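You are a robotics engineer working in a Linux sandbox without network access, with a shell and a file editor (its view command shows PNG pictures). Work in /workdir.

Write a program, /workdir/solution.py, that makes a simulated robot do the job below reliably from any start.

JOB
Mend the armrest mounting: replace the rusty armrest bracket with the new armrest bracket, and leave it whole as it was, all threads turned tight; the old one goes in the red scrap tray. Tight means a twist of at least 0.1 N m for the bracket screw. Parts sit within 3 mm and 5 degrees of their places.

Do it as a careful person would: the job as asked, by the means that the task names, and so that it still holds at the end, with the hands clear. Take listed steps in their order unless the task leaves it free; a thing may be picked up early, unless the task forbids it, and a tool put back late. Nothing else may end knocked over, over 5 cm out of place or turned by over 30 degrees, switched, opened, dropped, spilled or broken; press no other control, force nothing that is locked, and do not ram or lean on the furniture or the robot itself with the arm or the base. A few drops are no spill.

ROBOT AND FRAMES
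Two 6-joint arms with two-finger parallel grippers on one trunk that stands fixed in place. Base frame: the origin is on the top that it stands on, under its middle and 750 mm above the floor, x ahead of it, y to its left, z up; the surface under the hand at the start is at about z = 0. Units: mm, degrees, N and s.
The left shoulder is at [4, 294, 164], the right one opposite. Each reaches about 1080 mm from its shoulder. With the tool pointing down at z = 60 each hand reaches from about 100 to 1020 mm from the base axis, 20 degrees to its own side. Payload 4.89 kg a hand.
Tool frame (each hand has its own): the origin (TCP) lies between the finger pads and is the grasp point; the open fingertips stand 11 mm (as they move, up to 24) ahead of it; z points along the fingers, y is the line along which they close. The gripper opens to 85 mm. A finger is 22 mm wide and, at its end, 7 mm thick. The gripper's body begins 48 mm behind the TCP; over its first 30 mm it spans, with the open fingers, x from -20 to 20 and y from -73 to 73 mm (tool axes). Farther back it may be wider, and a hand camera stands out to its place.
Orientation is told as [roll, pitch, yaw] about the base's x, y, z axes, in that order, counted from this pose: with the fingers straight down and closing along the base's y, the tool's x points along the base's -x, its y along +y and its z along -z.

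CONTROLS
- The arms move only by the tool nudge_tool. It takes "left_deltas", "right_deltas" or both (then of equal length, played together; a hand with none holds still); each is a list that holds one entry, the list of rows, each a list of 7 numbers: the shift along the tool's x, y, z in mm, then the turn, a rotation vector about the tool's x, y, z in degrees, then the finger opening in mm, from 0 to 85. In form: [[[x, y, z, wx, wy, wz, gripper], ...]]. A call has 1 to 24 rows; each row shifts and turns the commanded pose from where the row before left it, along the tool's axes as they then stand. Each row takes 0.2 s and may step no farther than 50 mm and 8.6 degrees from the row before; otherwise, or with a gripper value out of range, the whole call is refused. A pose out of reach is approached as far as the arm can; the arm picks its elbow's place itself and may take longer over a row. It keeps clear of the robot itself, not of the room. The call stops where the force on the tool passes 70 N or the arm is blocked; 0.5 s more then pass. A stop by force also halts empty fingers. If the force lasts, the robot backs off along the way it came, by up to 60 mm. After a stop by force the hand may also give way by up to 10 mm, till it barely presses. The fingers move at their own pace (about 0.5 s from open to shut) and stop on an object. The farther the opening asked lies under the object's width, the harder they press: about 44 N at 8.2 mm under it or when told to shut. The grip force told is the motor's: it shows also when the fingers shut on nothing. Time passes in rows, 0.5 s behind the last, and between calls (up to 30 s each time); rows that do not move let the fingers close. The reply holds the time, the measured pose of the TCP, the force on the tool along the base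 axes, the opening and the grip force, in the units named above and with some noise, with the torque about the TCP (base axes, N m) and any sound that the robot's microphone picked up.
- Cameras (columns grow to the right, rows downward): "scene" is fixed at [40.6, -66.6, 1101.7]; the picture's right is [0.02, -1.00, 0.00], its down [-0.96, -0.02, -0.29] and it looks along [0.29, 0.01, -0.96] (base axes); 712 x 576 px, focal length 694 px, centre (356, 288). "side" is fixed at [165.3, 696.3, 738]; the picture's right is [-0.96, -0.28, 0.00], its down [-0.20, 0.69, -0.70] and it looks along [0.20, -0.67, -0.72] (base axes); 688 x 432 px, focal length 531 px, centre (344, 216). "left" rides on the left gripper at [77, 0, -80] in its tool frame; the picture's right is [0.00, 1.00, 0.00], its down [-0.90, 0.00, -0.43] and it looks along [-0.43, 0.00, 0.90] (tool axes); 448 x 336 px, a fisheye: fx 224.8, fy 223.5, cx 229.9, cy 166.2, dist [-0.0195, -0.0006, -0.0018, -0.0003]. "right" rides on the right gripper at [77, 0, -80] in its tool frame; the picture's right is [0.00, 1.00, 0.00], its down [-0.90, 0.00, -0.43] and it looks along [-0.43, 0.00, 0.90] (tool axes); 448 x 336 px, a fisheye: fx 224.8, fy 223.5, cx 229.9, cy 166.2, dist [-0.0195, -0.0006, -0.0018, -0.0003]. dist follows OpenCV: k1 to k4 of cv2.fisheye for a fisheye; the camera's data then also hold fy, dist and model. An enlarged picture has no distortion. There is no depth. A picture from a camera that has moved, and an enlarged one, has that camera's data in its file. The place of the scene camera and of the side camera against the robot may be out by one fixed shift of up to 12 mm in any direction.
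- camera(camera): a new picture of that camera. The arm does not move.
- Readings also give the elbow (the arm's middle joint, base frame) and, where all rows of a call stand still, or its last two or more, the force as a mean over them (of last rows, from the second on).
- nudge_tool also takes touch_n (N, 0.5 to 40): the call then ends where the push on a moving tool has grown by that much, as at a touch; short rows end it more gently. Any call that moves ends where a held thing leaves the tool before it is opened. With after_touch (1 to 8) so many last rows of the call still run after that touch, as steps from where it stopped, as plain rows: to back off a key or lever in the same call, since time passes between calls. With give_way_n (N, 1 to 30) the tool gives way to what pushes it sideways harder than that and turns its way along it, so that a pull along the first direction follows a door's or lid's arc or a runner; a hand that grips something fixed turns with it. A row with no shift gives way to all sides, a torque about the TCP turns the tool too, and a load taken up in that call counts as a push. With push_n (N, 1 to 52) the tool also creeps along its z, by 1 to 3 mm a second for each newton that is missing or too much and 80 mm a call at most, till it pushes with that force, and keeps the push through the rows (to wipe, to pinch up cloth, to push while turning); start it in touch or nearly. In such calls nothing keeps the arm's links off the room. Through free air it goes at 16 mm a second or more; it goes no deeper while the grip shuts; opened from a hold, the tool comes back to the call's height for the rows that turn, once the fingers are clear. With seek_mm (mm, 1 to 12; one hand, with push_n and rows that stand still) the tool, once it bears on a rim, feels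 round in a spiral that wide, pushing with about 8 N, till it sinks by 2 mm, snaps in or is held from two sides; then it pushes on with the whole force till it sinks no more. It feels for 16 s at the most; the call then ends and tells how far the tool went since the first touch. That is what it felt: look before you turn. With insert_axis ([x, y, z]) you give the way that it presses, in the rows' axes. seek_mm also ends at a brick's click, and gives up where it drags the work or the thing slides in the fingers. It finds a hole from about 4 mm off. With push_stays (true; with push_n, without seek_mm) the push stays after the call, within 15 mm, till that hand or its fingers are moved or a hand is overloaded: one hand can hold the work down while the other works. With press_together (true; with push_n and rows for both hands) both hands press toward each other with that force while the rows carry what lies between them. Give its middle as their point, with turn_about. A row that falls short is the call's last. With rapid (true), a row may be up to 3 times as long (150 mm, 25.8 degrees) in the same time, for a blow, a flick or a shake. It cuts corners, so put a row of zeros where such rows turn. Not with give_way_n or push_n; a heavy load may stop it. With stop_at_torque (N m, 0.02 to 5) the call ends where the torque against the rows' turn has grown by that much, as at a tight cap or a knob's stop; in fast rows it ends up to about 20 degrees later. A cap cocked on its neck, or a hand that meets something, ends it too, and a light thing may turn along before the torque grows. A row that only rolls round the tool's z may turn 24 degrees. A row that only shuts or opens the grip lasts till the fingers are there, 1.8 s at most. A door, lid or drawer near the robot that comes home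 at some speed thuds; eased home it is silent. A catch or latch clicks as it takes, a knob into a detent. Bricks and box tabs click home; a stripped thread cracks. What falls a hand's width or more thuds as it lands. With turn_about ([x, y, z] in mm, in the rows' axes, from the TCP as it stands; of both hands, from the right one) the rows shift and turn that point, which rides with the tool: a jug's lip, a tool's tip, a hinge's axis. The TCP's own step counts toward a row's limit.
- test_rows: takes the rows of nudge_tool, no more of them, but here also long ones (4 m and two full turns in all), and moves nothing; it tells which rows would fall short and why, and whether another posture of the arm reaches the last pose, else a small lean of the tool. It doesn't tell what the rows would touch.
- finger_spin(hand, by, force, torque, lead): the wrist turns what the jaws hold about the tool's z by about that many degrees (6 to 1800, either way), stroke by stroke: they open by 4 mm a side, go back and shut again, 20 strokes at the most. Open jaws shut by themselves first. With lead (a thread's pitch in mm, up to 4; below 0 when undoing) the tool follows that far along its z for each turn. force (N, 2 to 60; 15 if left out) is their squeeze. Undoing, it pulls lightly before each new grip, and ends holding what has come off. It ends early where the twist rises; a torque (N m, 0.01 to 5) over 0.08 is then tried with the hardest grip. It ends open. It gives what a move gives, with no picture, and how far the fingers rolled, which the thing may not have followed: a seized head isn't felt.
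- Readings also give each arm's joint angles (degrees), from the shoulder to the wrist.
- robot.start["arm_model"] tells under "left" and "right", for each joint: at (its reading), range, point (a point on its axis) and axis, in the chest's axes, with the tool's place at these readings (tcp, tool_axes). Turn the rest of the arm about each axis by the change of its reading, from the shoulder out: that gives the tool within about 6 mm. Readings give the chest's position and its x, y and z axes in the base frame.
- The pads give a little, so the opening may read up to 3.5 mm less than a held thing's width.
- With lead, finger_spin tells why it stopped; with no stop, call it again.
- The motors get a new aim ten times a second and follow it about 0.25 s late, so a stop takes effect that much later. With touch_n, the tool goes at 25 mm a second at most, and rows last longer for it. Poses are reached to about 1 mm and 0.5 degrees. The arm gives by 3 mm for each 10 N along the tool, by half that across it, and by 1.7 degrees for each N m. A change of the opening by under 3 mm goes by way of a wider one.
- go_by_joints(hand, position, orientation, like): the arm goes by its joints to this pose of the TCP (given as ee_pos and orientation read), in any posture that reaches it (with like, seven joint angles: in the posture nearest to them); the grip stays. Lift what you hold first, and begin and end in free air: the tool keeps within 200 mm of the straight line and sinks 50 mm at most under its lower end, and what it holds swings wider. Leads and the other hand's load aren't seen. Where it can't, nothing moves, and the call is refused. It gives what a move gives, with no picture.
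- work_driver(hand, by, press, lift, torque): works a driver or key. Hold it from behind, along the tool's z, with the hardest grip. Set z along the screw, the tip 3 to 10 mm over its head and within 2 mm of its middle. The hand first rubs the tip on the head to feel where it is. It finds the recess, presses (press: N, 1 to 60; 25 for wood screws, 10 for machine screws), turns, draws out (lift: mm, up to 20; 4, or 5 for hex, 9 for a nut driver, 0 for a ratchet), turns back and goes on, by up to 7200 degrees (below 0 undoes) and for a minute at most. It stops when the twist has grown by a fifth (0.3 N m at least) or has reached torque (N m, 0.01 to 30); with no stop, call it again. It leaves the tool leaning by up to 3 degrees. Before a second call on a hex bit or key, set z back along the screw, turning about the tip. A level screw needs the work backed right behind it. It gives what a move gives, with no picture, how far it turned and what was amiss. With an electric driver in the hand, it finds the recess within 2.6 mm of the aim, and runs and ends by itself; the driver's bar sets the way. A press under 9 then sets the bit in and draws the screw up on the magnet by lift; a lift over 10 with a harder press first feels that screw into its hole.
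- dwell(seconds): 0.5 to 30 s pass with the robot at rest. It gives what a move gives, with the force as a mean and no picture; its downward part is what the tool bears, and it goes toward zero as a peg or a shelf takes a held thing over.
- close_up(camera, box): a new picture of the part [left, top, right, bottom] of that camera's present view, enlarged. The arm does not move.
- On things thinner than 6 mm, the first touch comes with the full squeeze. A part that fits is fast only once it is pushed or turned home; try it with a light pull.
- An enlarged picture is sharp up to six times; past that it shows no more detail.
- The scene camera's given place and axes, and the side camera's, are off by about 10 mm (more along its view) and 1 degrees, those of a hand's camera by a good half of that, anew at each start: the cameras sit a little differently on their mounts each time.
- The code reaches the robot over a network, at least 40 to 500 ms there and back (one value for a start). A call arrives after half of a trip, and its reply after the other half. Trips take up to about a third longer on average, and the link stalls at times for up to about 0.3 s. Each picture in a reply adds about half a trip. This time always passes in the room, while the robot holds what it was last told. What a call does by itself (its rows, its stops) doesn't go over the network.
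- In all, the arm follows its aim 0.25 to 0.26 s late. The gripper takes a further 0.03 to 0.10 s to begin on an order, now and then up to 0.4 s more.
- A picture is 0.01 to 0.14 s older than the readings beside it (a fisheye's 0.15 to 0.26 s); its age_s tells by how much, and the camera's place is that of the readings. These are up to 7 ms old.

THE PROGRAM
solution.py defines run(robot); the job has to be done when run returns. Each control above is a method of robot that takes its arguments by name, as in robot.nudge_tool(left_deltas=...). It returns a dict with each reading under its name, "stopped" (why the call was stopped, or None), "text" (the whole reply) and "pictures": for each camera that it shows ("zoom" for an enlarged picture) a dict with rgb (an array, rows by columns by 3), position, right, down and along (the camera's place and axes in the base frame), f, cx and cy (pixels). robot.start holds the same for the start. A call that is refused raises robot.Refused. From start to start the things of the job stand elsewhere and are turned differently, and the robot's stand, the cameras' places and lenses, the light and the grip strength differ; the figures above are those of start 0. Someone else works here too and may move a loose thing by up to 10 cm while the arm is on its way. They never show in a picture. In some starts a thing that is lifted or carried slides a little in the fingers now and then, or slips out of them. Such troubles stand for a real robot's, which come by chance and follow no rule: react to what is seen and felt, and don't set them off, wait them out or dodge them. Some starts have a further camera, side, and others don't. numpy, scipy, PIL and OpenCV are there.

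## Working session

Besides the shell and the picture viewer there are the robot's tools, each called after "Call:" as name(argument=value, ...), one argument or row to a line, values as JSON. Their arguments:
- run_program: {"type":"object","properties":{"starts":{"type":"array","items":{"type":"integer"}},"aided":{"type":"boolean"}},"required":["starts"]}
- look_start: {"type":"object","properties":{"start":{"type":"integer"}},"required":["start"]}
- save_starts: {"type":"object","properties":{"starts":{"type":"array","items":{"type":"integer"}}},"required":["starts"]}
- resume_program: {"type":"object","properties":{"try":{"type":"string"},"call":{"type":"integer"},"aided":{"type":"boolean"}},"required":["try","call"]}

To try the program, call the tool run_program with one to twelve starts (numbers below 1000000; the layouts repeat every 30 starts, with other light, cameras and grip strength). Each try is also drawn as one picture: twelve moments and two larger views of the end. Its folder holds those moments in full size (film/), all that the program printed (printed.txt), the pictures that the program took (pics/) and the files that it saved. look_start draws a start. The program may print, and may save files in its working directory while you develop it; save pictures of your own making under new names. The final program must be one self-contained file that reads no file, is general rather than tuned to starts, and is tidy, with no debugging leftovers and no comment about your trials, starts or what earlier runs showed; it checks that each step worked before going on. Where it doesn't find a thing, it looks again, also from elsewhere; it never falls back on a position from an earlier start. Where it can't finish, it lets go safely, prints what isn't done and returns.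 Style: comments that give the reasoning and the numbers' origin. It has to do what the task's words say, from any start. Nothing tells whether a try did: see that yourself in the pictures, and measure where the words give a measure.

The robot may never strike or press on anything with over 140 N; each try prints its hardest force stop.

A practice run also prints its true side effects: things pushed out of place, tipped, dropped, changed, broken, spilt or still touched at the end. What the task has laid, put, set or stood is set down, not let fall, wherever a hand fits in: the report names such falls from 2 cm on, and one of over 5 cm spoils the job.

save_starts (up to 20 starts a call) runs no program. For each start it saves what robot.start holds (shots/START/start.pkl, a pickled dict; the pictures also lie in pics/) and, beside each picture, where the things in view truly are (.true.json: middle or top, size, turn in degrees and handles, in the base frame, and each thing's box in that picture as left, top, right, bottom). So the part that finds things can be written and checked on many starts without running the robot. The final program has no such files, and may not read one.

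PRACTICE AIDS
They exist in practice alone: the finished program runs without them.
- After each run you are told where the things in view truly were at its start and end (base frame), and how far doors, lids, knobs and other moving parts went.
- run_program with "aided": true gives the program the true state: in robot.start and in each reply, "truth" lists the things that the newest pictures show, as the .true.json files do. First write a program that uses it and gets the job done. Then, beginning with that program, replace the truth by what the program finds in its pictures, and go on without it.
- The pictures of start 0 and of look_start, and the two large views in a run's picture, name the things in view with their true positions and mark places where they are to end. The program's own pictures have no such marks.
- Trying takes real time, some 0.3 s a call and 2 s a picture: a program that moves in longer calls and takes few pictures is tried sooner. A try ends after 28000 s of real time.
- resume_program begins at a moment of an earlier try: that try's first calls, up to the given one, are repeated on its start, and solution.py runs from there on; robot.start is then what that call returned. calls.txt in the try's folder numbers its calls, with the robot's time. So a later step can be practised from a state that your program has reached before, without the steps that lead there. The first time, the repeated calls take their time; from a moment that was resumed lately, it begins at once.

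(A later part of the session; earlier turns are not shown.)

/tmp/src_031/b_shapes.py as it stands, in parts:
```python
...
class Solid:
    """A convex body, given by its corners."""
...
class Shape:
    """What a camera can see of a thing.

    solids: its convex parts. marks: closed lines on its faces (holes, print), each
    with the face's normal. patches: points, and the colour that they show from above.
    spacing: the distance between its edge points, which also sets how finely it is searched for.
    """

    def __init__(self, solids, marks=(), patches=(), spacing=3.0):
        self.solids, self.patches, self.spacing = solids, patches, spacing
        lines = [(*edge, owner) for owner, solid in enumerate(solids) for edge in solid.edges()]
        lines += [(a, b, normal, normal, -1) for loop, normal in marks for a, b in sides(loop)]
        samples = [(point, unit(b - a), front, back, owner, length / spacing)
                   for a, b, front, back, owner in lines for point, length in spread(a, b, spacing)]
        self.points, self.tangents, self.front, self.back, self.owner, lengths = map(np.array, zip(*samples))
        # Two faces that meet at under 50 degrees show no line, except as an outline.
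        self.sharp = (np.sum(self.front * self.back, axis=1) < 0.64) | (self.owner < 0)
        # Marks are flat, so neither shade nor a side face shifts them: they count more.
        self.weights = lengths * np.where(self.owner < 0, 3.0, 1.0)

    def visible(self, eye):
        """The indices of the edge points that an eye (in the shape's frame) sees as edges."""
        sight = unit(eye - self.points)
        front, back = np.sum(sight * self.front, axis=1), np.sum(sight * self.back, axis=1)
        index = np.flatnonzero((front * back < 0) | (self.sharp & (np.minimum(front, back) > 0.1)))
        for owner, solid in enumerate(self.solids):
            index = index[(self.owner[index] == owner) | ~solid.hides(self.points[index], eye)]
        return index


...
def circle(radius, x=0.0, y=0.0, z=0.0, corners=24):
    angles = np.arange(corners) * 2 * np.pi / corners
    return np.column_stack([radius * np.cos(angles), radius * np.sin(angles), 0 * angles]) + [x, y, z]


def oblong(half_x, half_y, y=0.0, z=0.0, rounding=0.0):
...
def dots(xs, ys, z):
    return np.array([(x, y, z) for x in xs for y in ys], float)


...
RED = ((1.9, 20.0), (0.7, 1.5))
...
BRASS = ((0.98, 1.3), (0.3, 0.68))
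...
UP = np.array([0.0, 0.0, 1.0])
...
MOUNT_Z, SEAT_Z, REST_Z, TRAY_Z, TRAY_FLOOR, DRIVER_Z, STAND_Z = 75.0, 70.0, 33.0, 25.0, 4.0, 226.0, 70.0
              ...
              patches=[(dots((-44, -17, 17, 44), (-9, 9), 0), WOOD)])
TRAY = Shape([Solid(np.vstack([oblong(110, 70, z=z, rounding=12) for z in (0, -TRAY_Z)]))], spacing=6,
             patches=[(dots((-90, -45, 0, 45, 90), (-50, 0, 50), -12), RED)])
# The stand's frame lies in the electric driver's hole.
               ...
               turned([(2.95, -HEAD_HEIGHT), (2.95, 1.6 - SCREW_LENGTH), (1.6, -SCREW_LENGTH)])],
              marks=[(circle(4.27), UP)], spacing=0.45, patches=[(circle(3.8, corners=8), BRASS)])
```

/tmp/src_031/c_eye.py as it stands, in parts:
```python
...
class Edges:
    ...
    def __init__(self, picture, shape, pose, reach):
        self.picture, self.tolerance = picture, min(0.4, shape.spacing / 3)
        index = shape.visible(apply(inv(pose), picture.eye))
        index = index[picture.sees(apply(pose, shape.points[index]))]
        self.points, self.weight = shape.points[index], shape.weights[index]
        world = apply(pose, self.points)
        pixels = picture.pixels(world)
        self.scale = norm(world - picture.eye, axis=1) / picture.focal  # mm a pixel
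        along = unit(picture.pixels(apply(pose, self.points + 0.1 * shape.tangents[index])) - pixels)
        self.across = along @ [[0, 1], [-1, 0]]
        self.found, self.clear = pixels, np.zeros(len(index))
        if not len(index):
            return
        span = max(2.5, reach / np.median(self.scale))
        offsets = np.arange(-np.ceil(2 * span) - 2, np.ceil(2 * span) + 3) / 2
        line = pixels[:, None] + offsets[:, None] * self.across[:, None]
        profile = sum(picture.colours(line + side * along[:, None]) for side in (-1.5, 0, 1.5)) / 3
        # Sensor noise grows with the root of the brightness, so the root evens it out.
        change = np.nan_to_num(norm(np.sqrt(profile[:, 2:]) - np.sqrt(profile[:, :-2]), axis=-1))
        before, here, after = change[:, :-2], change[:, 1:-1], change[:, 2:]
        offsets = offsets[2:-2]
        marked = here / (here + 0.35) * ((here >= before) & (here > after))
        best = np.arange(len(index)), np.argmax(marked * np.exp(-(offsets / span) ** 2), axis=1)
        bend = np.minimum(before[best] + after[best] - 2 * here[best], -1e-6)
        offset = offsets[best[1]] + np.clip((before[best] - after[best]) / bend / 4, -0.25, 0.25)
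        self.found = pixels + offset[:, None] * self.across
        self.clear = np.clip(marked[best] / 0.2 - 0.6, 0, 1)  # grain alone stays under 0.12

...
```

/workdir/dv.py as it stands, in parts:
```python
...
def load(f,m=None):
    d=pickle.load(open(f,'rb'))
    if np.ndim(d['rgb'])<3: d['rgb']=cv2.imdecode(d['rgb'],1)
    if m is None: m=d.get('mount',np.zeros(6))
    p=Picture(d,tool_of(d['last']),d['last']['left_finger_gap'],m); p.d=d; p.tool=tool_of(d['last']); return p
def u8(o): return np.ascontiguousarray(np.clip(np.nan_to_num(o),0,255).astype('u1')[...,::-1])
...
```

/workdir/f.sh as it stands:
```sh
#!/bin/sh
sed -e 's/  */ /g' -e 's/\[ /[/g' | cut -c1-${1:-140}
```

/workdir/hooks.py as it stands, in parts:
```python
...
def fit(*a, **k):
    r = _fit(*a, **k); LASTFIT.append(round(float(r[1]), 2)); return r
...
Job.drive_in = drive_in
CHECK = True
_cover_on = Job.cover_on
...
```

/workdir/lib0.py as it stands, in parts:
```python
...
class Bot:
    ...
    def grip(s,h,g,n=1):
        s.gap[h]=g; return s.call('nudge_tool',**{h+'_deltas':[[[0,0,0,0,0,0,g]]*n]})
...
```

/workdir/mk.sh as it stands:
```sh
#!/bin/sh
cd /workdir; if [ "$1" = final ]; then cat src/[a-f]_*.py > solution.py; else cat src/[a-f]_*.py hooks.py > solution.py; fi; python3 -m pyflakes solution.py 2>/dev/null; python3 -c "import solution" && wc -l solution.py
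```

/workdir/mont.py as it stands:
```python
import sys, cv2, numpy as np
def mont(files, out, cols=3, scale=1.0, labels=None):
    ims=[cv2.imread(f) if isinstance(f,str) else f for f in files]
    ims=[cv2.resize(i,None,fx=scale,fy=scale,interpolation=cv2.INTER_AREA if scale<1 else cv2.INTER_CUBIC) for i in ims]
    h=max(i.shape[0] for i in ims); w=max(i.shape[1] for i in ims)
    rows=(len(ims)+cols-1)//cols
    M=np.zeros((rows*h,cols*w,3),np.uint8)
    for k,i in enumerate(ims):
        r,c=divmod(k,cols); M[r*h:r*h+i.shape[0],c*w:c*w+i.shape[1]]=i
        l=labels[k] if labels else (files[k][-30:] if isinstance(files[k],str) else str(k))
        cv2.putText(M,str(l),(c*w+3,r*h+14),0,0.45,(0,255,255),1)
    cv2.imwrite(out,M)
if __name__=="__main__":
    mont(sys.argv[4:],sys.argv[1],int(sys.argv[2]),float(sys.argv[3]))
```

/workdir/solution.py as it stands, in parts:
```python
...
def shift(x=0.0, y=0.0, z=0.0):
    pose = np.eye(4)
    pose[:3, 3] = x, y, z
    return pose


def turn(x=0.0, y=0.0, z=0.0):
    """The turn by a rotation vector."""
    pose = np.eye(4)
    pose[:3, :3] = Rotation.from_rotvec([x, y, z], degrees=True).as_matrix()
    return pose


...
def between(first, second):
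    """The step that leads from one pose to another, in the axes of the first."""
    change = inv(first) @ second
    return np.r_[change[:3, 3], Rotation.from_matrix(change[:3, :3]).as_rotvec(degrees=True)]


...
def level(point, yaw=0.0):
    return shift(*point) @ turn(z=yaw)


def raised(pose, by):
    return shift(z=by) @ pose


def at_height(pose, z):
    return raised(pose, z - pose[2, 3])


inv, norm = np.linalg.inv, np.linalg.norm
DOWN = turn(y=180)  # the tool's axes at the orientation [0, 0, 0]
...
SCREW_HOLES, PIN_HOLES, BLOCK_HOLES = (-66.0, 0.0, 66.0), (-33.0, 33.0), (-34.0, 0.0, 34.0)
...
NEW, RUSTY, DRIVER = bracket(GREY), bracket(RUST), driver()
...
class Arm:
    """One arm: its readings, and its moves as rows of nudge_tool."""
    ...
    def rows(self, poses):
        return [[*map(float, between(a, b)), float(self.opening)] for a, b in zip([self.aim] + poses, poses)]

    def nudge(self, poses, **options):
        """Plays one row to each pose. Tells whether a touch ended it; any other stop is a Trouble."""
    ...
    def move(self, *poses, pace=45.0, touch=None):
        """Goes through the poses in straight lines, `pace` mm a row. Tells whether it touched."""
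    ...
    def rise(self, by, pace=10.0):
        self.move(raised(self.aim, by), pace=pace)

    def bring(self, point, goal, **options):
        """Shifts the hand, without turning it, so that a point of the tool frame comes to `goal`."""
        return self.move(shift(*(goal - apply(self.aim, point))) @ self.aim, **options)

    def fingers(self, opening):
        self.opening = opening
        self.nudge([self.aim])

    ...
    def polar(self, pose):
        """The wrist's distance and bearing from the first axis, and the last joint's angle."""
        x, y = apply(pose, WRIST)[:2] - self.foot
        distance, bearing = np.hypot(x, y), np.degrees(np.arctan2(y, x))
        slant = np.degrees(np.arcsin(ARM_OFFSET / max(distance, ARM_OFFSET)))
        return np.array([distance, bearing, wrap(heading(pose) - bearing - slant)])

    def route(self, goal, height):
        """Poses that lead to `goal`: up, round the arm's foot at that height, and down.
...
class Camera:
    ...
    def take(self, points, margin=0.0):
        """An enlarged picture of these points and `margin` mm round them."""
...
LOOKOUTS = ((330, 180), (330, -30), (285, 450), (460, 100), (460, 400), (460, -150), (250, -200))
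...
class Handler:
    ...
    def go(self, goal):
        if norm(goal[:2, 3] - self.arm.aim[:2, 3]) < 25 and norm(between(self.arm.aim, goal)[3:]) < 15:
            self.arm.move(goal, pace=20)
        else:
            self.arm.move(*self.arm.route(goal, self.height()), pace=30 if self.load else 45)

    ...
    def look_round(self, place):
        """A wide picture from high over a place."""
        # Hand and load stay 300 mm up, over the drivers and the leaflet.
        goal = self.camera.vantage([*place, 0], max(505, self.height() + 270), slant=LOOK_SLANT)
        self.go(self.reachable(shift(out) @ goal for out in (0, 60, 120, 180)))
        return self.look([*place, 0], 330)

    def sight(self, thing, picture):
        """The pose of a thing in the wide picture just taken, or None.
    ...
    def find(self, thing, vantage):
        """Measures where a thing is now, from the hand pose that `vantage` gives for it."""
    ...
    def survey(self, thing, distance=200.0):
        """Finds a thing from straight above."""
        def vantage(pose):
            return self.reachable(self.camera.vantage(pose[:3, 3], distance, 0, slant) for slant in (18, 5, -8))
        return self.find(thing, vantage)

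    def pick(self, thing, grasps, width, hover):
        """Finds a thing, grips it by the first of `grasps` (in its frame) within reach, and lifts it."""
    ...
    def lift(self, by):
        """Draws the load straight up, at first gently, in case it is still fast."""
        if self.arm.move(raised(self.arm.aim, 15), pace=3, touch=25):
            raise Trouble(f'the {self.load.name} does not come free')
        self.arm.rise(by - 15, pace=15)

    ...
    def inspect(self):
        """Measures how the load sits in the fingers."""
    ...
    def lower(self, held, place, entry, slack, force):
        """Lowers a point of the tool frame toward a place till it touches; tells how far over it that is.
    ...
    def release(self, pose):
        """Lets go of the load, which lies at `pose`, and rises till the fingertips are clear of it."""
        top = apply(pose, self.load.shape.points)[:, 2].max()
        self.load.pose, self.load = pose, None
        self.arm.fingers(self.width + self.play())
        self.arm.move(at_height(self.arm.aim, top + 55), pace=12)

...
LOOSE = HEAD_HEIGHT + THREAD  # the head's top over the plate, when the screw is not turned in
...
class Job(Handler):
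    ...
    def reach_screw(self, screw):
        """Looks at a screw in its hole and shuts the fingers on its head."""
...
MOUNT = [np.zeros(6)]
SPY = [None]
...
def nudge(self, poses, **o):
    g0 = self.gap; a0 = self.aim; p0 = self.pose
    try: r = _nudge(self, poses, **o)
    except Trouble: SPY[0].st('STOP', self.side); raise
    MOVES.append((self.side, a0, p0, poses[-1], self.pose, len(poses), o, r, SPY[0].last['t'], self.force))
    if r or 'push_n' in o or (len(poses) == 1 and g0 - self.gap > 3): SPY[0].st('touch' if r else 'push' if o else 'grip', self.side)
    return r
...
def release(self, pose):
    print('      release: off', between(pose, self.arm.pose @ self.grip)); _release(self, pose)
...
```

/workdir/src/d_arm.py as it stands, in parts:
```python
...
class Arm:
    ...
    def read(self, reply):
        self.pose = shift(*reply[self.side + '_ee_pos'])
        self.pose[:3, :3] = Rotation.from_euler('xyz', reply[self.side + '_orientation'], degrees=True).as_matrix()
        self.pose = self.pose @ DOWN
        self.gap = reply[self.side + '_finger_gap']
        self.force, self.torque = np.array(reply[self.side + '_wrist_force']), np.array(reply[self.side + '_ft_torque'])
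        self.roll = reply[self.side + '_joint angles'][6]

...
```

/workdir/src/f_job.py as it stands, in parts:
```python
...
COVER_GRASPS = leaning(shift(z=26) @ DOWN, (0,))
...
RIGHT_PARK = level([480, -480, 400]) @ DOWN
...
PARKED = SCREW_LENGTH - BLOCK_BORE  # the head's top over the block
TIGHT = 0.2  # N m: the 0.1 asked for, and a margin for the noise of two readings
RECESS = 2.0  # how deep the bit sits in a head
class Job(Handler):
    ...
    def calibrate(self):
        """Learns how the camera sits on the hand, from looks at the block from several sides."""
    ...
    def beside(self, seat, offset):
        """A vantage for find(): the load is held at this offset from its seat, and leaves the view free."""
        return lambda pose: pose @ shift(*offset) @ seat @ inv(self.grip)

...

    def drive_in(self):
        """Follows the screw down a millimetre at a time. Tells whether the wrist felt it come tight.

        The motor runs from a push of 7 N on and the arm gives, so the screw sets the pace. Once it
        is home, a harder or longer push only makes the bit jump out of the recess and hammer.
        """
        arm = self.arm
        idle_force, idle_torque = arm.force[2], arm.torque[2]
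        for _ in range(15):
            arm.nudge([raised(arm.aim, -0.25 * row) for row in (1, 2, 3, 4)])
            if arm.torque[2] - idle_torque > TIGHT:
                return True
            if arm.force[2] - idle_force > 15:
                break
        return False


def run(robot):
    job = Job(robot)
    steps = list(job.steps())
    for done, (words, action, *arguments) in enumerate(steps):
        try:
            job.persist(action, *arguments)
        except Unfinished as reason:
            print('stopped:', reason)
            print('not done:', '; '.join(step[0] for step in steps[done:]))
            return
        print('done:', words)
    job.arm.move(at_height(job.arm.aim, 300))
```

View /workdir/v/a.png

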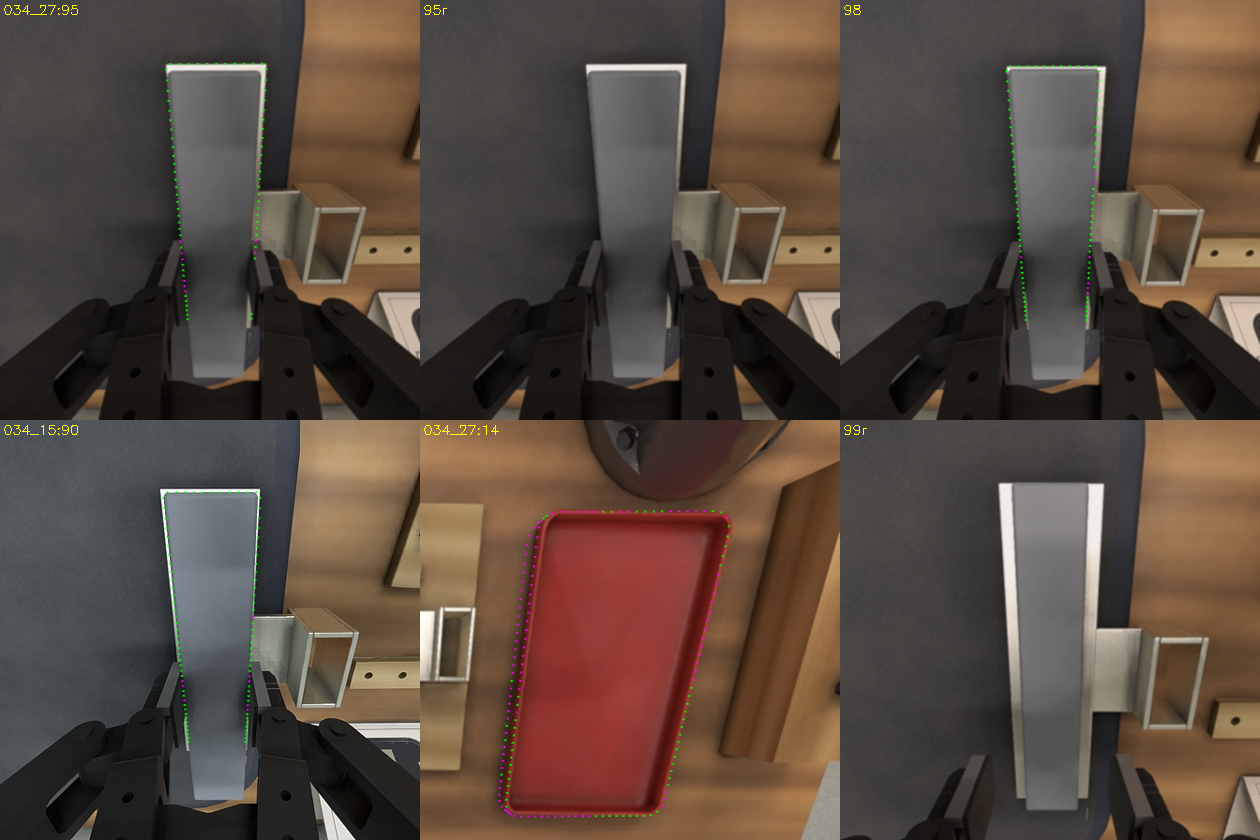

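```bash
cd /workdir; python3 - <<'EOF'
def sub(f, a, b):
    s = open(f).read(); assert s.count(a) == 1, (f, s.count(a), a); open(f, 'w').write(s.replace(a, b))
sub('src/b_shapes.py', """TRAY = Shape([Solid(np.vstack([oblong(110, 70, z=z, rounding=12) for z in (0, -TRAY_Z)]))], spacing=6,
""", """TRAY = Shape([Solid(np.vstack([oblong(110, 70, rounding=12), oblong(98, 58, z=-TRAY_Z, rounding=6)]))], spacing=6,
""")
s=open('hooks.py').read(); s=s[:s.index('CHECK = True')]; open('hooks.py','w').write(s)
EOF
cat > t14.py <<'EOF'
from dv import *
import itertools
P=[]
for run in sorted(glob.glob('runs/03[14]_*')):
    for l in pickle.load(open(run+'/log.pkl','rb')):
        if l['shape']=='TRAY':
            p=load(f"{run}/p{l['n']:03d}.pkl"); P.append((p,l['pose'] if l['pose'] is not None else l['guesses'][0]))
print(len(P))
for hx,hy,ins,r,dz in [(110,70,0,12,0),(110,70,12,12,0),(110,70,6,12,0),(109,69,8,12,0),(111,71,8,12,0),(110,70,8,12,-2),(108,68,8,12,0),(110,70,8,15,0),(110,70,3,12,0)]:
    S=Shape([Solid(np.vstack([oblong(hx,hy,rounding=r,z=dz),oblong(hx-ins,hy-ins,z=-25,rounding=max(r-ins,3))]))],spacing=6)
    print(hx,hy,ins,r,dz,np.array([fit(S,p,T,[3,3,0,0,0,3])[1] for p,T in P]))
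EOF
python3 t14.py
```

```text
15
110 70 0 12 0 [0.38 0.85 0.4  0.69 0.36 0.9  0.59 0.59 0.42 0.9  0.42 0.59 0.73 0.31 0.86]
110 70 12 12 0 [0.38 0.81 0.4  0.69 0.36 0.9  0.61 0.64 0.42 0.9  0.51 0.65 0.89 0.31 0.86]
110 70 6 12 0 [0.38 0.81 0.4  0.69 0.36 0.9  0.62 0.65 0.42 0.9  0.49 0.78 0.59 0.31 0.86]
109 69 8 12 0 [0.38 0.63 0.4  0.6  0.37 0.58 0.68 0.79 0.4  0.82 0.71 0.87 0.53 0.27 0.57]
111 71 8 12 0 [0.35 0.56 0.45 0.54 0.35 0.47 0.73 0.73 0.42 0.54 0.45 0.73 0.48 0.27 0.51]
110 70 8 12 -2 [0.39 0.85 0.44 0.76 0.36 0.47 0.69 0.68 0.42 0.78 0.66 0.66 0.65 0.29 0.88]
108 68 8 12 0 [0.41 0.63 0.37 0.66 0.34 0.55 0.61 0.64 0.41 0.89 0.75 0.75 0.77 0.32 0.81]
110 70 8 15 0 [0.4  0.83 0.4  0.71 0.37 0.87 0.55 0.66 0.39 0.81 0.9  0.59 0.87 0.29 0.8 ]
110 70 3 12 0 [0.38 0.81 0.4  0.69 0.36 0.9  0.69 0.65 0.42 0.9  0.76 0.77 0.79 0.31 0.86]
```

```bash
cd /workdir; python3 - <<'EOF'
def sub(f, a, b):
    s = open(f).read(); assert s.count(a) == 1, (f, s.count(a), a); open(f, 'w').write(s.replace(a, b))
B='src/b_shapes.py'
sub(B, """    spacing: the distance between its edge points, which also sets how finely it is searched for.
""", """    spacing: the distance between its edge points, which also sets how finely it is searched for.
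    tolerance: how far its real edges may lie from these.
""")
sub(B, """patches=(), spacing=3.0):
        self.solids, self.patches, self.spacing = solids, patches, spacing
""", """patches=(), spacing=3.0, tolerance=0.4):
        self.solids, self.patches, self.spacing, self.tolerance = solids, patches, spacing, tolerance
""")
sub(B, """TRAY = Shape([Solid(np.vstack([oblong(110, 70, rounding=12), oblong(98, 58, z=-TRAY_Z, rounding=6)]))], spacing=6,
             patches=[(dots((-90, -45, 0, 45, 90), (-50, 0, 50), -12), RED)])""", """TRAY = Shape([Solid(np.vstack([oblong(110, 70, rounding=12), oblong(105, 65, z=-TRAY_Z, rounding=8)]))],
             patches=[(dots((-90, -45, 0, 45, 90), (-50, 0, 50), -12), RED)], spacing=6, tolerance=1.0)""")
sub(B, """              marks=[(circle(4.27), UP)], spacing=0.45, patches=[(circle(3.8, corners=8), BRASS)])""",
 """              marks=[(circle(4.27), UP)], patches=[(circle(3.8, corners=8), BRASS)], spacing=0.45, tolerance=0.15)""")
sub('src/c_eye.py', "picture, min(0.4, shape.spacing / 3)", "picture, shape.tolerance")
F='src/f_job.py'
s=open(F).read()
i=s.index("    def drive_in(self):"); j=s.index("def run(robot):")
s=s[:i]+'''    def drive_in(self):
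        """Follows the screw down a millimetre at a time. Tells whether it has come to a stop.

        The motor runs from a push of 7 N on and the arm gives, so the screw sets the pace. Once it is
        home, the twist leaps to about 0.5 N m and lifts the bit out of the recess: the wrist feels that
        twist, or the push that builds up. To push on would only hammer the driver up in the fingers.
        """
        arm = self.arm
        idle_force, idle_torque, stalls = arm.force[2], arm.torque[2], 0
        for _ in range(20):
            pace = 0 if arm.force[2] - idle_force > 11.5 else 0.25
            arm.nudge([raised(arm.aim, -pace * row) for row in (1, 2, 3, 4)])
            stalls += pace == 0
            if arm.torque[2] - idle_torque > TIGHT or stalls == 2:
                return True
        return False


'''+s[j:]
s=s.replace("TIGHT = 0.2  #","TIGHT = 0.17  #")
open(F,'w').write(s)
EOF
cat > x4.py <<'EOF'

def steps(self):
    yield 'a', self.quick
    yield 'b', self.cover_off
    yield 'c', self.cover_x
def quick(self):
    self.arm.opening = 60; self.arm.move(at_height(self.arm.aim, 420)); self.helper.move(at_height(self.helper.aim, RIGHT_PARK[2, 3]), RIGHT_PARK); self.calibrate()
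    self.mount.pose = self.sight(self.mount, self.look_round(LOOKOUTS[1]))
def cover_x(self):
    arm = self.arm; S = SPY[0]
    self.pick(self.cover, COVER_GRASPS, 32, 40); self.lift(30)
    mount = self.find(self.mount, self.beside(np.eye(4), (60, -65, 70)))
    self.inspect()
    self.go(raised(mount, 23) @ inv(self.grip)); arm.move(raised(mount, 17) @ inv(self.grip), pace=5)
    held, place = self.grip[:3, 3], mount[:3, 3]
    arm.bring(held, place + 14 * UP, pace=3)
    print('  short', self.lower(held, place, 11, 4, 4), 'off', between(mount, arm.pose @ self.grip))
    arm.nudge([arm.aim] * 4, push_n=15, seek_mm=3); print('  ', S.last['text'][:900]); print('  off', between(mount, arm.pose @ self.grip))
    arm.nudge([arm.aim] * 5, push_n=30); print('  off', between(mount, arm.pose @ self.grip))
    self.release(mount); self.survey(self.cover, 180)
    arm.fingers(0); arm.move(raised(mount, 17 + 24 + 8) @ DOWN, pace=20); arm.move(raised(mount, 17 + 24 - 5) @ DOWN, pace=2, touch=5)
    for f in (20, 35, 50): arm.nudge([arm.aim] * 6, push_n=f)
    arm.rise(40); arm.fingers(60); self.survey(self.cover, 180)
Job.steps, Job.quick, Job.cover_x = steps, quick, cover_x
EOF
./mk.sh; cat x4.py >> solution.py
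```

```text
1310 solution.py
```

Call:
run_program(
  starts=[15],
  aided=true,
)

```text
start 15: the program ran to its end; ended at 193 s after 164 calls; force stops 0; side effects: ts cover l is still touched; picture: runs/035_start15/film.png
truly, at the start (base frame, mm): armrest bracket middle [185.0, 214.0, 37.0], turned -93.0 degrees; armrest bracket middle [305.0, -330.0, 79.0], turned 90.0 degrees; screw cover middle [305.0, 5.0, 84.0], turned -90.0 degrees; screw cover middle [305.0, -305.0, 84.0], turned -90.0 degrees; rusty armrest bracket middle [305.0, 30.0, 79.0], turned -90.0 degrees; scrap top [294.0, 383.0, 4.0], turned -88.0 degrees; seat leaflet middle [530.0, 314.0, 133.0], turned -90.0 degrees; screw block middle [365.0, 190.0, 6.0], turned -90.0 degrees; typist seat middle [305.0, -150.0, 43.0], turned -90.0 degrees; red scrap tray middle [294.0, 383.0, 13.0], turned -88.0 degrees; cross screwdriver middle [343.0, 562.0, 101.0], turned 1.0 degrees
truly, at the end (base frame, mm): armrest bracket middle [185.0, 214.0, 37.0], turned -93.0 degrees; armrest bracket middle [305.0, -331.0, 79.0], turned 90.0 degrees; bracket screw middle [239.0, 4.0, 72.0], turned -90.0 degrees; bracket screw middle [305.0, 4.0, 72.0], turned -90.0 degrees; bracket screw middle [371.0, 4.0, 72.0], turned -90.0 degrees; screw cover middle [304.0, 4.0, 115.0], turned -90.0 degrees; screw cover middle [305.0, -306.0, 84.0], turned -90.0 degrees; rusty armrest bracket middle [305.0, 29.0, 79.0], turned -90.0 degrees; scrap top [294.0, 383.0, 4.0], turned -88.0 degrees; typist seat middle [305.0, -151.0, 43.0], turned -90.0 degrees; screw block middle [365.0, 190.0, 6.0], turned -90.0 degrees; bracket rest middle [185.0, 214.0, 14.0], turned -93.0 degrees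; seat leaflet middle [530.0, 314.0, 133.0], turned -90.0 degrees; red scrap tray middle [294.0, 383.0, 13.0], turned -88.0 degrees
truly, parts that move: way bar (green end pushed in: it drives in; red: o slides from -5 (shut) to 5 (open) mm: -5 at the start, -5 to -5 on the way, -5 at the end; electric cross screwdriver shaft turns from 0 (shut) to 360 (open) degrees: 0 at the start, 0 to 0 on the way, 0 at the end
trouble: stopped in row 4 (left hand): it sank and bears again, or is held from two sides; the commanded pose is now the measured one   [t 84, call 73]
trouble: the fingers met something on the way to the cover   [t 102, call 88]
trouble: stopped in row 4 (left hand): it sank and bears again, or is held from two sides; the commanded pose is now the measured one   [t 132, call 110]
trouble: stopped in row 4 (left hand): it sank and bears again, or is held from two sides; the commanded pose is now the measured one   [t 155, call 130]
trouble: stopped in row 4 (left hand): it sank and bears again, or is held from two sides; the commanded pose is now the measured one   [t 192, call 163]
stopped: stopped in row 4 (left hand): it sank and bears again, or is held from two sides; the commanded pose is now the measured one   [t 193, call 164]
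not done: c   [t 193, call 164]
```

```bash
cd /workdir; grep -A100 "done: a" runs/035_start15/dev.txt | ./f.sh 400
```

```text
done: a [t 37, call 34]
 p013 COVERED OK [305.5 4.5 75. ] 0.2 [0.97, 0.97] [1.0, 1.0] err [0.5 -0.5 0. ] tilt 0/0
 p014 COVER OK [305.3 4.9 74. ] 0.1 [1.0, 1.0] [1.0] err [0.3 -0.1 -1.5] tilt 0/0
 grip t 49.9 [305.9, 5.0, 100.4] [0.1, -0.3, 0.1] F [0.1, 0.1, -0.5] T [-0.02, 0.01, -0.03] gap 31.6 
 > heard: pop t 51.7
 p015 COVER OK [345.5 -104.7 82.8] 0.1 [0.91, 0.91] [1.0] err [0.5 0.4 -0.7] tilt 0/0
 touch t 59.3 [347.1, -105.6, 95.4] [0.4, -0.3, 0.2] F [0.5, -0.3, 1.5] T [-0.01, 0.12, -0.02] gap 31.6 
 release: off [0.6 -0.2 -0.6 0.1 -0.4 0.1]
done: b [t 62, call 54]
 p016 COVER OK [346.9 -105.4 69.2] 0.3 [1.0, 1.0] [1.0] err [0.9 -0.4 -1.3] tilt 0/0
 grip t 69.0 [346.9, -105.8, 95.8] [0.0, -0.4, 0.2] F [-0.3, 0.9, -0.8] T [-0.02, -0.04, 0.0] gap 31.6 
 p017 RUSTY OK [305.5 4.8 75. ] 0.2 [0.92, 0.92] [1.0, 1.0] err [0.4 -0.2 0. ] tilt 0/0
 p018 COVER OK [366.7 -60.1 141.8] 0.2 [0.96, 0.96] [1.0] err [0.8 -0.2 -1.7] tilt 0/1
 touch t 81.3 [305.9, 4.9, 109.0] [-0.1, -0.8, 0.0] F [-1.5, 1.6, -1.4] T [0.02, 0.01, -0.03] gap 31.6 
 short 6.7150979392551875 off [0.4 0.3 6.7 0.1 -0.3 -0.2]
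 > heard: snap t 83.9
 STOP t 83.9 [305.8, 5.0, 101.2] [-0.1, -0.4, 0.1] F [-0.4, 0.5, 0.2] T [0.02, 0.04, 0.02] gap 31.6 e commanded pose is now the measured one
trouble: stopped in row 4 (left hand): it sank and bears again, or is held from two sides; the commanded pose is now the measured one [t 84, call 73]
 > heard: pop t 85.1
 p019 COVER NONE [346.9 -105.4 69.2] 0.3 [0.0, 0.26] [nan] err [41.9 -110.4 -7.3] tilt 0/0
 p021 COVER OK [303.8 8.5 63.9] 0.3 [0.82, 0.91] [1.0] err [-1.5 3. -12.6] tilt 0/4
 p022 COVER OK [301.9 3.8 64.3] 1.1 [0.0, 1.0] [nan] err [-3.4 -1.8 -12.3] tilt 0/4
 touch t 102.5 [301.1, 1.1, 94.0] [4.2, -2.0, 1.1] F [-0.3, 0.2, 0.6] T [0.01, -0.01, 0.03] gap 51.4 
trouble: the fingers met something on the way to the cover [t 102, call 88]
 p023 COVER OK [302.7 5.5 75.3] 0.7 [0.99, 0.99] [1.0] err [-2.4 0.2 -1.2] tilt 0/2
 grip t 112.0 [302.3, 4.8, 101.5] [1.7, -0.5, 0.4] F [-0.2, -0.1, -0.1] T [0.02, 0.04, -0.02] gap 32.2 
 p024 RUSTY OK [305.5 5. 75. ] 0.2 [0.97, 0.97] [1.0, 1.0] err [0.5 0. 0. ] tilt 0/0
 p025 COVER OK [367.5 -59.3 145.1] 0.2 [0.83, 0.93] [1.0] err [0.6 -0.3 -1.4] tilt 1/1
 > heard: snap t 127.2
 touch t 127.2 [302.2, 4.9, 100.4] [0.8, -0.7, 0.3] F [-0.1, -0.4, -0.3] T [0.18, 0.12, -0.06] gap 32.2 
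 short -1.3700295143856351 off [-0.1 0.2 -1.4 0.2 0.2 -0.1]
 STOP t 131.7 [302.4, 4.9, 100.2] [0.2, -0.7, 0.3] F [-0.8, 1.2, 0.9] T [0.05, 0.04, 0.02] gap 31.7 e commanded pose is now the measured one
trouble: stopped in row 4 (left hand): it sank and bears again, or is held from two sides; the commanded pose is now the measured one [t 132, call 110]
 > heard: pop t 132.9
 p026 COVER OK [303. 5.5 75.3] -0.1 [0.52, 0.52] [nan] err [-2. 0.3 -1.2] tilt 0/2
 grip t 139.5 [303.7, 4.8, 100.5] [1.6, -0.3, -0.2] F [-1.4, -0.1, 1.2] T [-0.04, -0.01, 0.03] gap 31.9 
 p027 RUSTY OK [305.4 4.8 75. ] 0.2 [0.95, 0.95] [1.0, 1.0] err [0.3 -0.2 0. ] tilt 0/0
 p028 COVER OK [368.6 -59.2 145.6] 0.2 [0.85, 0.95] [1.0] err [0.8 -0.1 -1.9] tilt 1/1
 touch t 153.0 [302.8, 5.0, 104.6] [0.8, -1.4, 0.0] F [0.8, 0.2, -0.7] T [0.03, 0.01, -0.03] gap 31.6 
 short 3.782223382259474 off [-0.4 0.3 3.8 -0.1 -0.5 0. ]
 > heard: snap t 155.4
 STOP t 155.4 [303.6, 5.2, 99.5] [0.7, -0.9, -0.1] F [-0.9, 0.8, 1.0] T [-0.02, 0.0, 0.01] gap 31.6 e commanded pose is now the measured one
trouble: stopped in row 4 (left hand): it sank and bears again, or is held from two sides; the commanded pose is now the measured one [t 155, call 130]
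 > heard: pop t 156.8
 p029 COVER NONE [303. 5.5 75.3] -0.1 [0.0, 0.28] [nan] err [-2. 0.3 -1.2] tilt 0/2
 p031 COVER NONE [306.6 4.1 70. ] -1.6 [0.0, 0.0] [nan] err [1.6 -0.9 -6.5] tilt 0/0
 p032 COVER NONE [305.8 5.1 70. ] -1.6 [0.0, 0.0] [nan] err [0.8 0.1 -6.5] tilt 0/0
 p033 COVER NONE [307.9 4.1 70. ] -1.6 [0.0, 0.0] [nan] err [2.9 -0.9 -6.5] tilt 0/0
 p035 COVER OK [307.2 10.5 70.1] 0.2 [0.0, 0.96] [nan] err [2.2 5.7 -6.4] tilt 0/1
 p036 COVER OK [304.7 -0.2 70.9] 0.1 [0.0, 0.97] [nan] err [-0.3 -5. -5.6] tilt 0/1
 grip t 176.7 [303.4, 3.3, 98.5] [-0.4, 0.6, 0.1] F [-3.3, 13.7, 5.3] T [0.36, -0.06, 0.02] gap 31.5 
 p037 RUSTY OK [305. 3.6 75. ] 0.3 [0.92, 0.92] [1.0, 1.0] err [-0.2 -0.4 0. ] tilt 0/0
 p038 COVER OK [365.9 -61.2 147.5] 0.2 [0.93, 0.93] [1.0] err [-0.1 -0.1 -2. ] tilt 1/0
 touch t 189.1 [302.3, 2.8, 106.2] [0.7, 0.0, 0.1] F [1.9, -0.9, -0.4] T [0.03, -0.02, 0.04] gap 31.5 
 short 6.999560777343305 off [-1.2 -0.4 7. 0. 0. -0.1]
 STOP t 191.7 [302.9, 3.4, 98.6] [-0.2, 0.1, 0.1] F [0.7, -0.2, 1.1] T [-0.01, -0.02, 0.01] gap 31.5 e commanded pose is now the measured one
trouble: stopped in row 4 (left hand): it sank and bears again, or is held from two sides; the commanded pose is now the measured one [t 192, call 163]
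stopped: stopped in row 4 (left hand): it sank and bears again, or is held from two sides; the commanded pose is now the measured one [t 193, call 164]
not done: c [t 193, call 164]
```

```bash
cd /workdir; cat > x5.py <<'EOF'

np.set_printoptions(precision=0, suppress=True, linewidth=200)
def run(robot):
    A = Arm(robot, 'left')
    print([k for k in robot.start if k != 'pictures'])
    print(robot.start['arm_model']['left']['range'])
    A.move(*A.route(level([330, 20, 250]) @ DOWN, 250))
    for hole in ((239, 5), (339, 5), (239, -95), (339, -95)):
        for lean_, flip in ((65, 180), (-48, 0)):
            out = []
            for h in (-20, -35, -50, -65, -80, -95):
                G = level([*hole, 95], h + flip) @ turn(y=lean_) @ DOWN @ shift(z=-20)
                r = robot.test_rows(left_deltas=[A.rows(A.route(G, 230))])
                ok = 'every row is in reach' in r['text']
                out.append('%d:%s/%d' % (h, 'Y' if ok else 'n', A.polar(G)[2]))
                if not ok and h == -50 and hole == (239, 5): print(r['text'][:600])
            print(hole, lean_, ' '.join(out))
EOF
cat src/[a-d]_*.py x5.py > solution.py
```

```text
(no output)
```

Call:
run_program(
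  starts=[0],
  aided=true,
)

```text
start 0: the program ran to its end; ended at 7 s after 49 calls; force stops 0; side effects: none; picture: runs/036_start0/film.png
truly, at the start (base frame, mm): armrest bracket middle [304.0, 89.0, 37.0], turned -105.0 degrees; armrest bracket middle [405.0, -430.0, 79.0], turned 90.0 degrees; screw cover middle [405.0, -95.0, 84.0], turned -90.0 degrees; screw cover middle [405.0, -405.0, 84.0], turned -90.0 degrees; rusty armrest bracket middle [405.0, -70.0, 79.0], turned -90.0 degrees; scrap top [243.0, 256.0, 4.0], turned -90.0 degrees; typist seat middle [405.0, -250.0, 43.0], turned -90.0 degrees; seat leaflet middle [628.0, 211.0, 133.0], turned -91.0 degrees; screw block middle [465.0, 90.0, 6.0], turned -90.0 degrees; bracket rest middle [304.0, 89.0, 14.0], turned -105.0 degrees; electric cross screwdriver middle [263.0, 429.0, 159.0], turned 15.0 degrees; cross screwdriver middle [344.0, 450.0, 101.0], turned 15.0 degrees; red scrap tray middle [243.0, 256.0, 13.0], turned -90.0 degrees
truly, at the end (base frame, mm): armrest bracket middle [304.0, 89.0, 37.0], turned -105.0 degrees; armrest bracket middle [405.0, -430.0, 79.0], turned 90.0 degrees; screw cover middle [405.0, -95.0, 84.0], turned -90.0 degrees; screw cover middle [405.0, -405.0, 84.0], turned -90.0 degrees; rusty armrest bracket middle [405.0, -70.0, 79.0], turned -90.0 degrees; scrap top [243.0, 256.0, 4.0], turned -90.0 degrees; bracket rest middle [304.0, 89.0, 14.0], turned -105.0 degrees; screw block middle [465.0, 90.0, 6.0], turned -90.0 degrees; typist seat middle [405.0, -250.0, 43.0], turned -90.0 degrees; red scrap tray middle [243.0, 256.0, 13.0], turned -90.0 degrees; seat leaflet middle [628.0, 211.0, 133.0], turned -91.0 degrees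; electric cross screwdriver middle [263.0, 429.0, 159.0], turned 15.0 degrees; way bar (green end pushed in: it drives in; red: o middle [262.0, 433.0, 108.0], slid to -5.0 (shut -5.0, open 5.0); cross screwdriver middle [344.0, 450.0, 101.0], turned 15.0 degrees
truly, parts that move: way bar (green end pushed in: it drives in; red: o slides from -5 (shut) to 5 (open) mm: -5 at the start, -5 to -5 on the way, -5 at the end
['stopped', 'text', 't', 'left_ee_pos', 'left_orientation', 'left_wrist_force', 'left_ft_torque', 'left_finger_gap', 'left_gripper_force', 'left_joint angles', 'left_elbow', 'right_ee_pos', 'right_orientation', 'right_wrist_force', 'right_ft_torque', 'right_finger_gap', 'right_gripper_force', 'right_joint angles', 'right_elbow', 'chest position', 'chest axes', 'truth', 'arm_model']
[[-170.0, 170.0], [-95.0, 112.0], [0.0, 0.0], [2.0, 164.0], [-66.0, 273.0], [-170.0, 170.0], [-175.0, 175.0]]
left hand would fall short: row 4, 5 (row 4: joint 6 at its end (1 is at the shoulder); short by 11.0 mm and 6.0 degrees; another posture of the arm reaches the last pose)
(239, 5) 65 -20:Y/-125 -35:Y/-150 -50:n/178 -65:n/144 -80:n/116 -95:n/96
(239, 5) -48 -20:Y/48 -35:Y/25 -50:Y/-1 -65:Y/-28 -80:Y/-53 -95:Y/-73
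(339, 5) 65 -20:Y/-142 -35:Y/-169 -50:Y/161 -65:Y/133 -80:Y/110 -95:Y/93
(339, 5) -48 -20:Y/32 -35:Y/9 -50:Y/-15 -65:Y/-40 -80:Y/-61 -95:Y/-79
(239, -95) 65 -20:n/-122 -35:Y/-143 -50:Y/-168 -65:Y/164 -80:Y/138 -95:Y/116
(239, -95) -48 -20:Y/53 -35:Y/32 -50:Y/10 -65:Y/-13 -80:Y/-36 -95:Y/-57
(339, -95) 65 -20:Y/-135 -35:Y/-157 -50:n/177 -65:Y/151 -80:Y/128 -95:Y/108
(339, -95) -48 -20:Y/40 -35:Y/19 -50:Y/-2 -65:Y/-25 -80:Y/-46 -95:Y/-65
```

```bash
cd /workdir; nproc; uptime
```

```text
2
 18:34:24 up  5:30,  0 users,  load average: 0.06, 0.03, 0.00
```

```bash
cd /workdir; grep "done:" runs/034_start15/dev.txt | head -7; python3 - <<'EOF'
import pickle
d=pickle.load(open('runs/034_start15/p030.pkl','rb')); print(repr(d['mount'].round(3).tolist()))
import cv2
for n in (1,11,30): 
    d=pickle.load(open('runs/034_start15/p%03d.pkl'%n,'rb')); print(cv2.imdecode(d['rgb'],1).shape, d['f'])
EOF
awk '$1>=118 && $1<=132' runs/034_start15/calls.txt; grep -B6 -A4 "done: the driver put back" runs/034_start15/dev.txt | head -14 | ./f.sh
```

```text
done: the things found   [t 51, call 44]
done: the cover taken off   [t 75, call 64]
done: screw 1 undone   [t 129, call 91]
done: screw 2 undone   [t 148, call 101]
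done: screw 3 undone   [t 167, call 111]
done: the driver put back   [t 199, call 130]
done: screw 1 taken out   [t 230, call 151]
[4.328, 5.696, -1.968, -0.318, 0.248, 0.581]
(448, 448, 3) 253.3
(448, 448, 3) 254.6
(448, 448, 3) 419.4
118 179.8 s nudge_tool
119 180.6 s nudge_tool
120 182.4 s nudge_tool
121 184.5 s nudge_tool
122 185.3 s nudge_tool
123 186.1 s nudge_tool
124 188.2 s nudge_tool
125 190.0 s nudge_tool
126 192.0 s nudge_tool
127 193.8 s nudge_tool
128 195.9 s nudge_tool
129 197.0 s nudge_tool
130 199.2 s nudge_tool
131 204.8 s nudge_tool
132 204.9 s close_up
done: screw 3 undone [t 167, call 111]
 p031 STAND OK [260.4 561. 70. ] 1.0 [0.8, 0.8] [1.0] err [0.4 -0.3 0. ] tilt 0/0
 p032 DRIVER OK [259.8 561.8 301.6] 1.4 [0.99, 0.99] [1.0] err [1.1 -0.4 1.6] tilt None/0
 touch t 184.5 [261.7, 561.8, 260.5] [0.3, 0.6, 1.4] F [-1.2, 0.3, -3.5] T [-0.03, 0.0, -0.01] gap 42.1 
 touch t 195.9 [264.8, 561.9, 206.7] [0.2, 1.0, 1.5] F [-1.7, -0.7, -2.4] T [-0.1, 0.22, -0.02] gap 42.1 
 release: off [3.8 0.7 1.3 -0.2 0.6 0. ]
done: the driver put back [t 199, call 130]
 p033 RUSTY OK [305.5 5.2 75. ] 0.1 [0.95, 0.95] [1.0, 1.0] err [0.4 0.2 0. ] tilt 0/0
 p034 SCREW OK [239.6 4.3 85.4] 0.0 [0.55, 0.94] [1.0] err [0.9 -0.6 -0.1] tilt 0/3
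 grip t 212.5 [239.7, 4.4, 105.9] [0.1, 0.0, -0.1] F [-0.6, 3.7, 0.1] T [0.15, 0.0, -0.02] gap 10.4 
 p035 BLOCK OK [365.4 189.7 12. ] -89.9 [0.95, 0.95] [1.0] err [0.4 -0.3 -0. ] tilt 0/0
--
 in: 291.3/0 291.2/2 291.2/2 290.2/5 289.5/5 288.7/4 288.4/3 287.7/4 287.0/4 286.2/5 285.0/6 284.6/6 T [0.5 0. 0.5] True
done: screw 3 driven tight [t 583, call 399]
```

```bash
cd /workdir; cat > x6.py <<'EOF'

def setup(self, cover_park=True):
    self.camera.mount = MOUNT[0] = np.array([4.328, 5.696, -1.968, -0.318, 0.248, 0.581])
    self.mount.shape = RUSTY; self.mount.pose = level([305.5, 5.2, 75], 0.1); self.block.pose = level([365.4, 189.7, 12], -89.9)
    self.cover.pose = level([345, -103, 70]); self.way = False
    self.homes = {s: (self.mount, shift(x, 0, LOOSE)) for s, x in zip(self.screws, SCREW_HOLES)}
def drop(self):
    arm = self.arm
    for k, (x, y, z) in enumerate(((250, -50, 160), (330, 110, 160), (305, 12, 140))):
        s = self.screws[k]; self.reach_screw(s); self.lift(22); del self.homes[s]
        self.go(level([x, y, z]) @ DOWN); self.load = None; arm.fingers(19)
    self.look_round((310, 50))
    for p in ((250, -60, 70), (330, 110, 0), (305, 10, 70)):
        self.camera.take(p, 170); print('  ', [(t['centre'], t['yaw'], t['tilt']) for t in SPY[0].truth if t['name'] == 'bracket screw'])
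def steps(self):
    setup(self)
    yield 'drop', self.drop
Job.steps, Job.drop = steps, drop
EOF
./mk.sh; cat x6.py >> solution.py
```

```text
1310 solution.py
```

Call:
resume_program(
  try="034_start15",
  call=130,
  aided=true,
)

```text
start 15: the program ran to its end; ended at 199 s after 0 calls; force stops 0; side effects: none; picture: runs/037_start15/film.png
truly, at the start (base frame, mm): armrest bracket middle [185.0, 214.0, 37.0], turned -93.0 degrees; armrest bracket middle [305.0, -330.0, 79.0], turned 90.0 degrees; screw cover middle [305.0, 5.0, 84.0], turned -90.0 degrees; screw cover middle [305.0, -305.0, 84.0], turned -90.0 degrees; rusty armrest bracket middle [305.0, 30.0, 79.0], turned -90.0 degrees; scrap top [294.0, 383.0, 4.0], turned -88.0 degrees; seat leaflet middle [530.0, 314.0, 133.0], turned -90.0 degrees; screw block middle [365.0, 190.0, 6.0], turned -90.0 degrees; typist seat middle [305.0, -150.0, 43.0], turned -90.0 degrees; red scrap tray middle [294.0, 383.0, 13.0], turned -88.0 degrees; cross screwdriver middle [343.0, 562.0, 101.0], turned 1.0 degrees
truly, at the end (base frame, mm): armrest bracket middle [185.0, 214.0, 37.0], turned -93.0 degrees; armrest bracket middle [305.0, -330.0, 79.0], turned 90.0 degrees; bracket screw middle [239.0, 5.0, 78.0], turned 12.0 degrees; bracket screw middle [305.0, 5.0, 78.0], turned 76.0 degrees; bracket screw middle [371.0, 5.0, 78.0], turned 143.0 degrees; screw cover middle [345.0, -104.0, 79.0], turned -90.0 degrees; screw cover middle [305.0, -305.0, 84.0], turned -90.0 degrees; rusty armrest bracket middle [305.0, 30.0, 79.0], turned -90.0 degrees; scrap top [294.0, 383.0, 4.0], turned -88.0 degrees; electric cross screwdriver middle [263.0, 562.0, 159.0], turned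 1.0 degrees; way bar (green end pushed in: it drives in; red: o middle [261.0, 567.0, 108.0], slid to -5.0 (shut -5.0, open 5.0); cross screwdriver middle [344.0, 562.0, 101.0], turned 1.0 degrees; electric cross screwdriver shaft middle [260.0, 561.0, 55.0], turned to 14929.0 degrees (shut 0.0, open 360.0); tool block middle [303.0, 562.0, 35.0], turned 1.0 degrees; red scrap tray middle [294.0, 383.0, 13.0], turned -88.0 degrees; seat leaflet middle [530.0, 314.0, 133.0], turned -90.0 degrees
truly, parts that move: way bar (green end pushed in: it drives in; red: o slides from -5 (shut) to 5 (open) mm: -5 at the start, -5 to -5 on the way, -5 at the end; electric cross screwdriver shaft turns from 0 (shut) to 360 (open) degrees: 0 at the start, 0 to 14929 on the way, 14929 at the end
CRASH KeyError: 'left'   [t 199, call 0]
```

```bash
cd /workdir; cat runs/037_start15/dev.txt | ./f.sh 200; python3 - <<'EOF'
from dv import *
fs=sorted(glob.glob('runs/037_start15/p0*.pkl'))[-3:]
mont([u8(load(f).d['rgb']) for f in fs],'v/a.png',3,1,[f[-8:] for f in fs])
EOF
```

```text
 Traceback (most recent call last):
 File "solution.py", line 1304, in run
 try: _run(SPY[0])
 ~~~~^^^^^^^^
 File "solution.py", line 1209, in run
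 job = Job(robot)
 File "solution.py", line 915, in __init__
 super().__init__(robot)
 ~~~~~~~~~~~~~~~~^^^^^^^
 File "solution.py", line 673, in __init__
 self.camera = Camera(self.arm)
 ~~~~~~^^^^^^^^^^
 File "solution.py", line 612, in __init__
 self.arm, self.lens = arm, arm.robot.start['pictures'][arm.side]
 ~~~~~~~~~~~~~~~~~~~~~~~~~~~^^^^^^^^^^
KeyError: 'left'

CRASH KeyError: 'left' [t 199, call 0]Traceback (most recent call last):
  File "<stdin>", line 3, in <module>
  File "/workdir/mont.py", line 5, in mont
    h=max(i.shape[0] for i in ims); w=max(i.shape[1] for i in ims)
ValueError: max() iterable argument is empty
```

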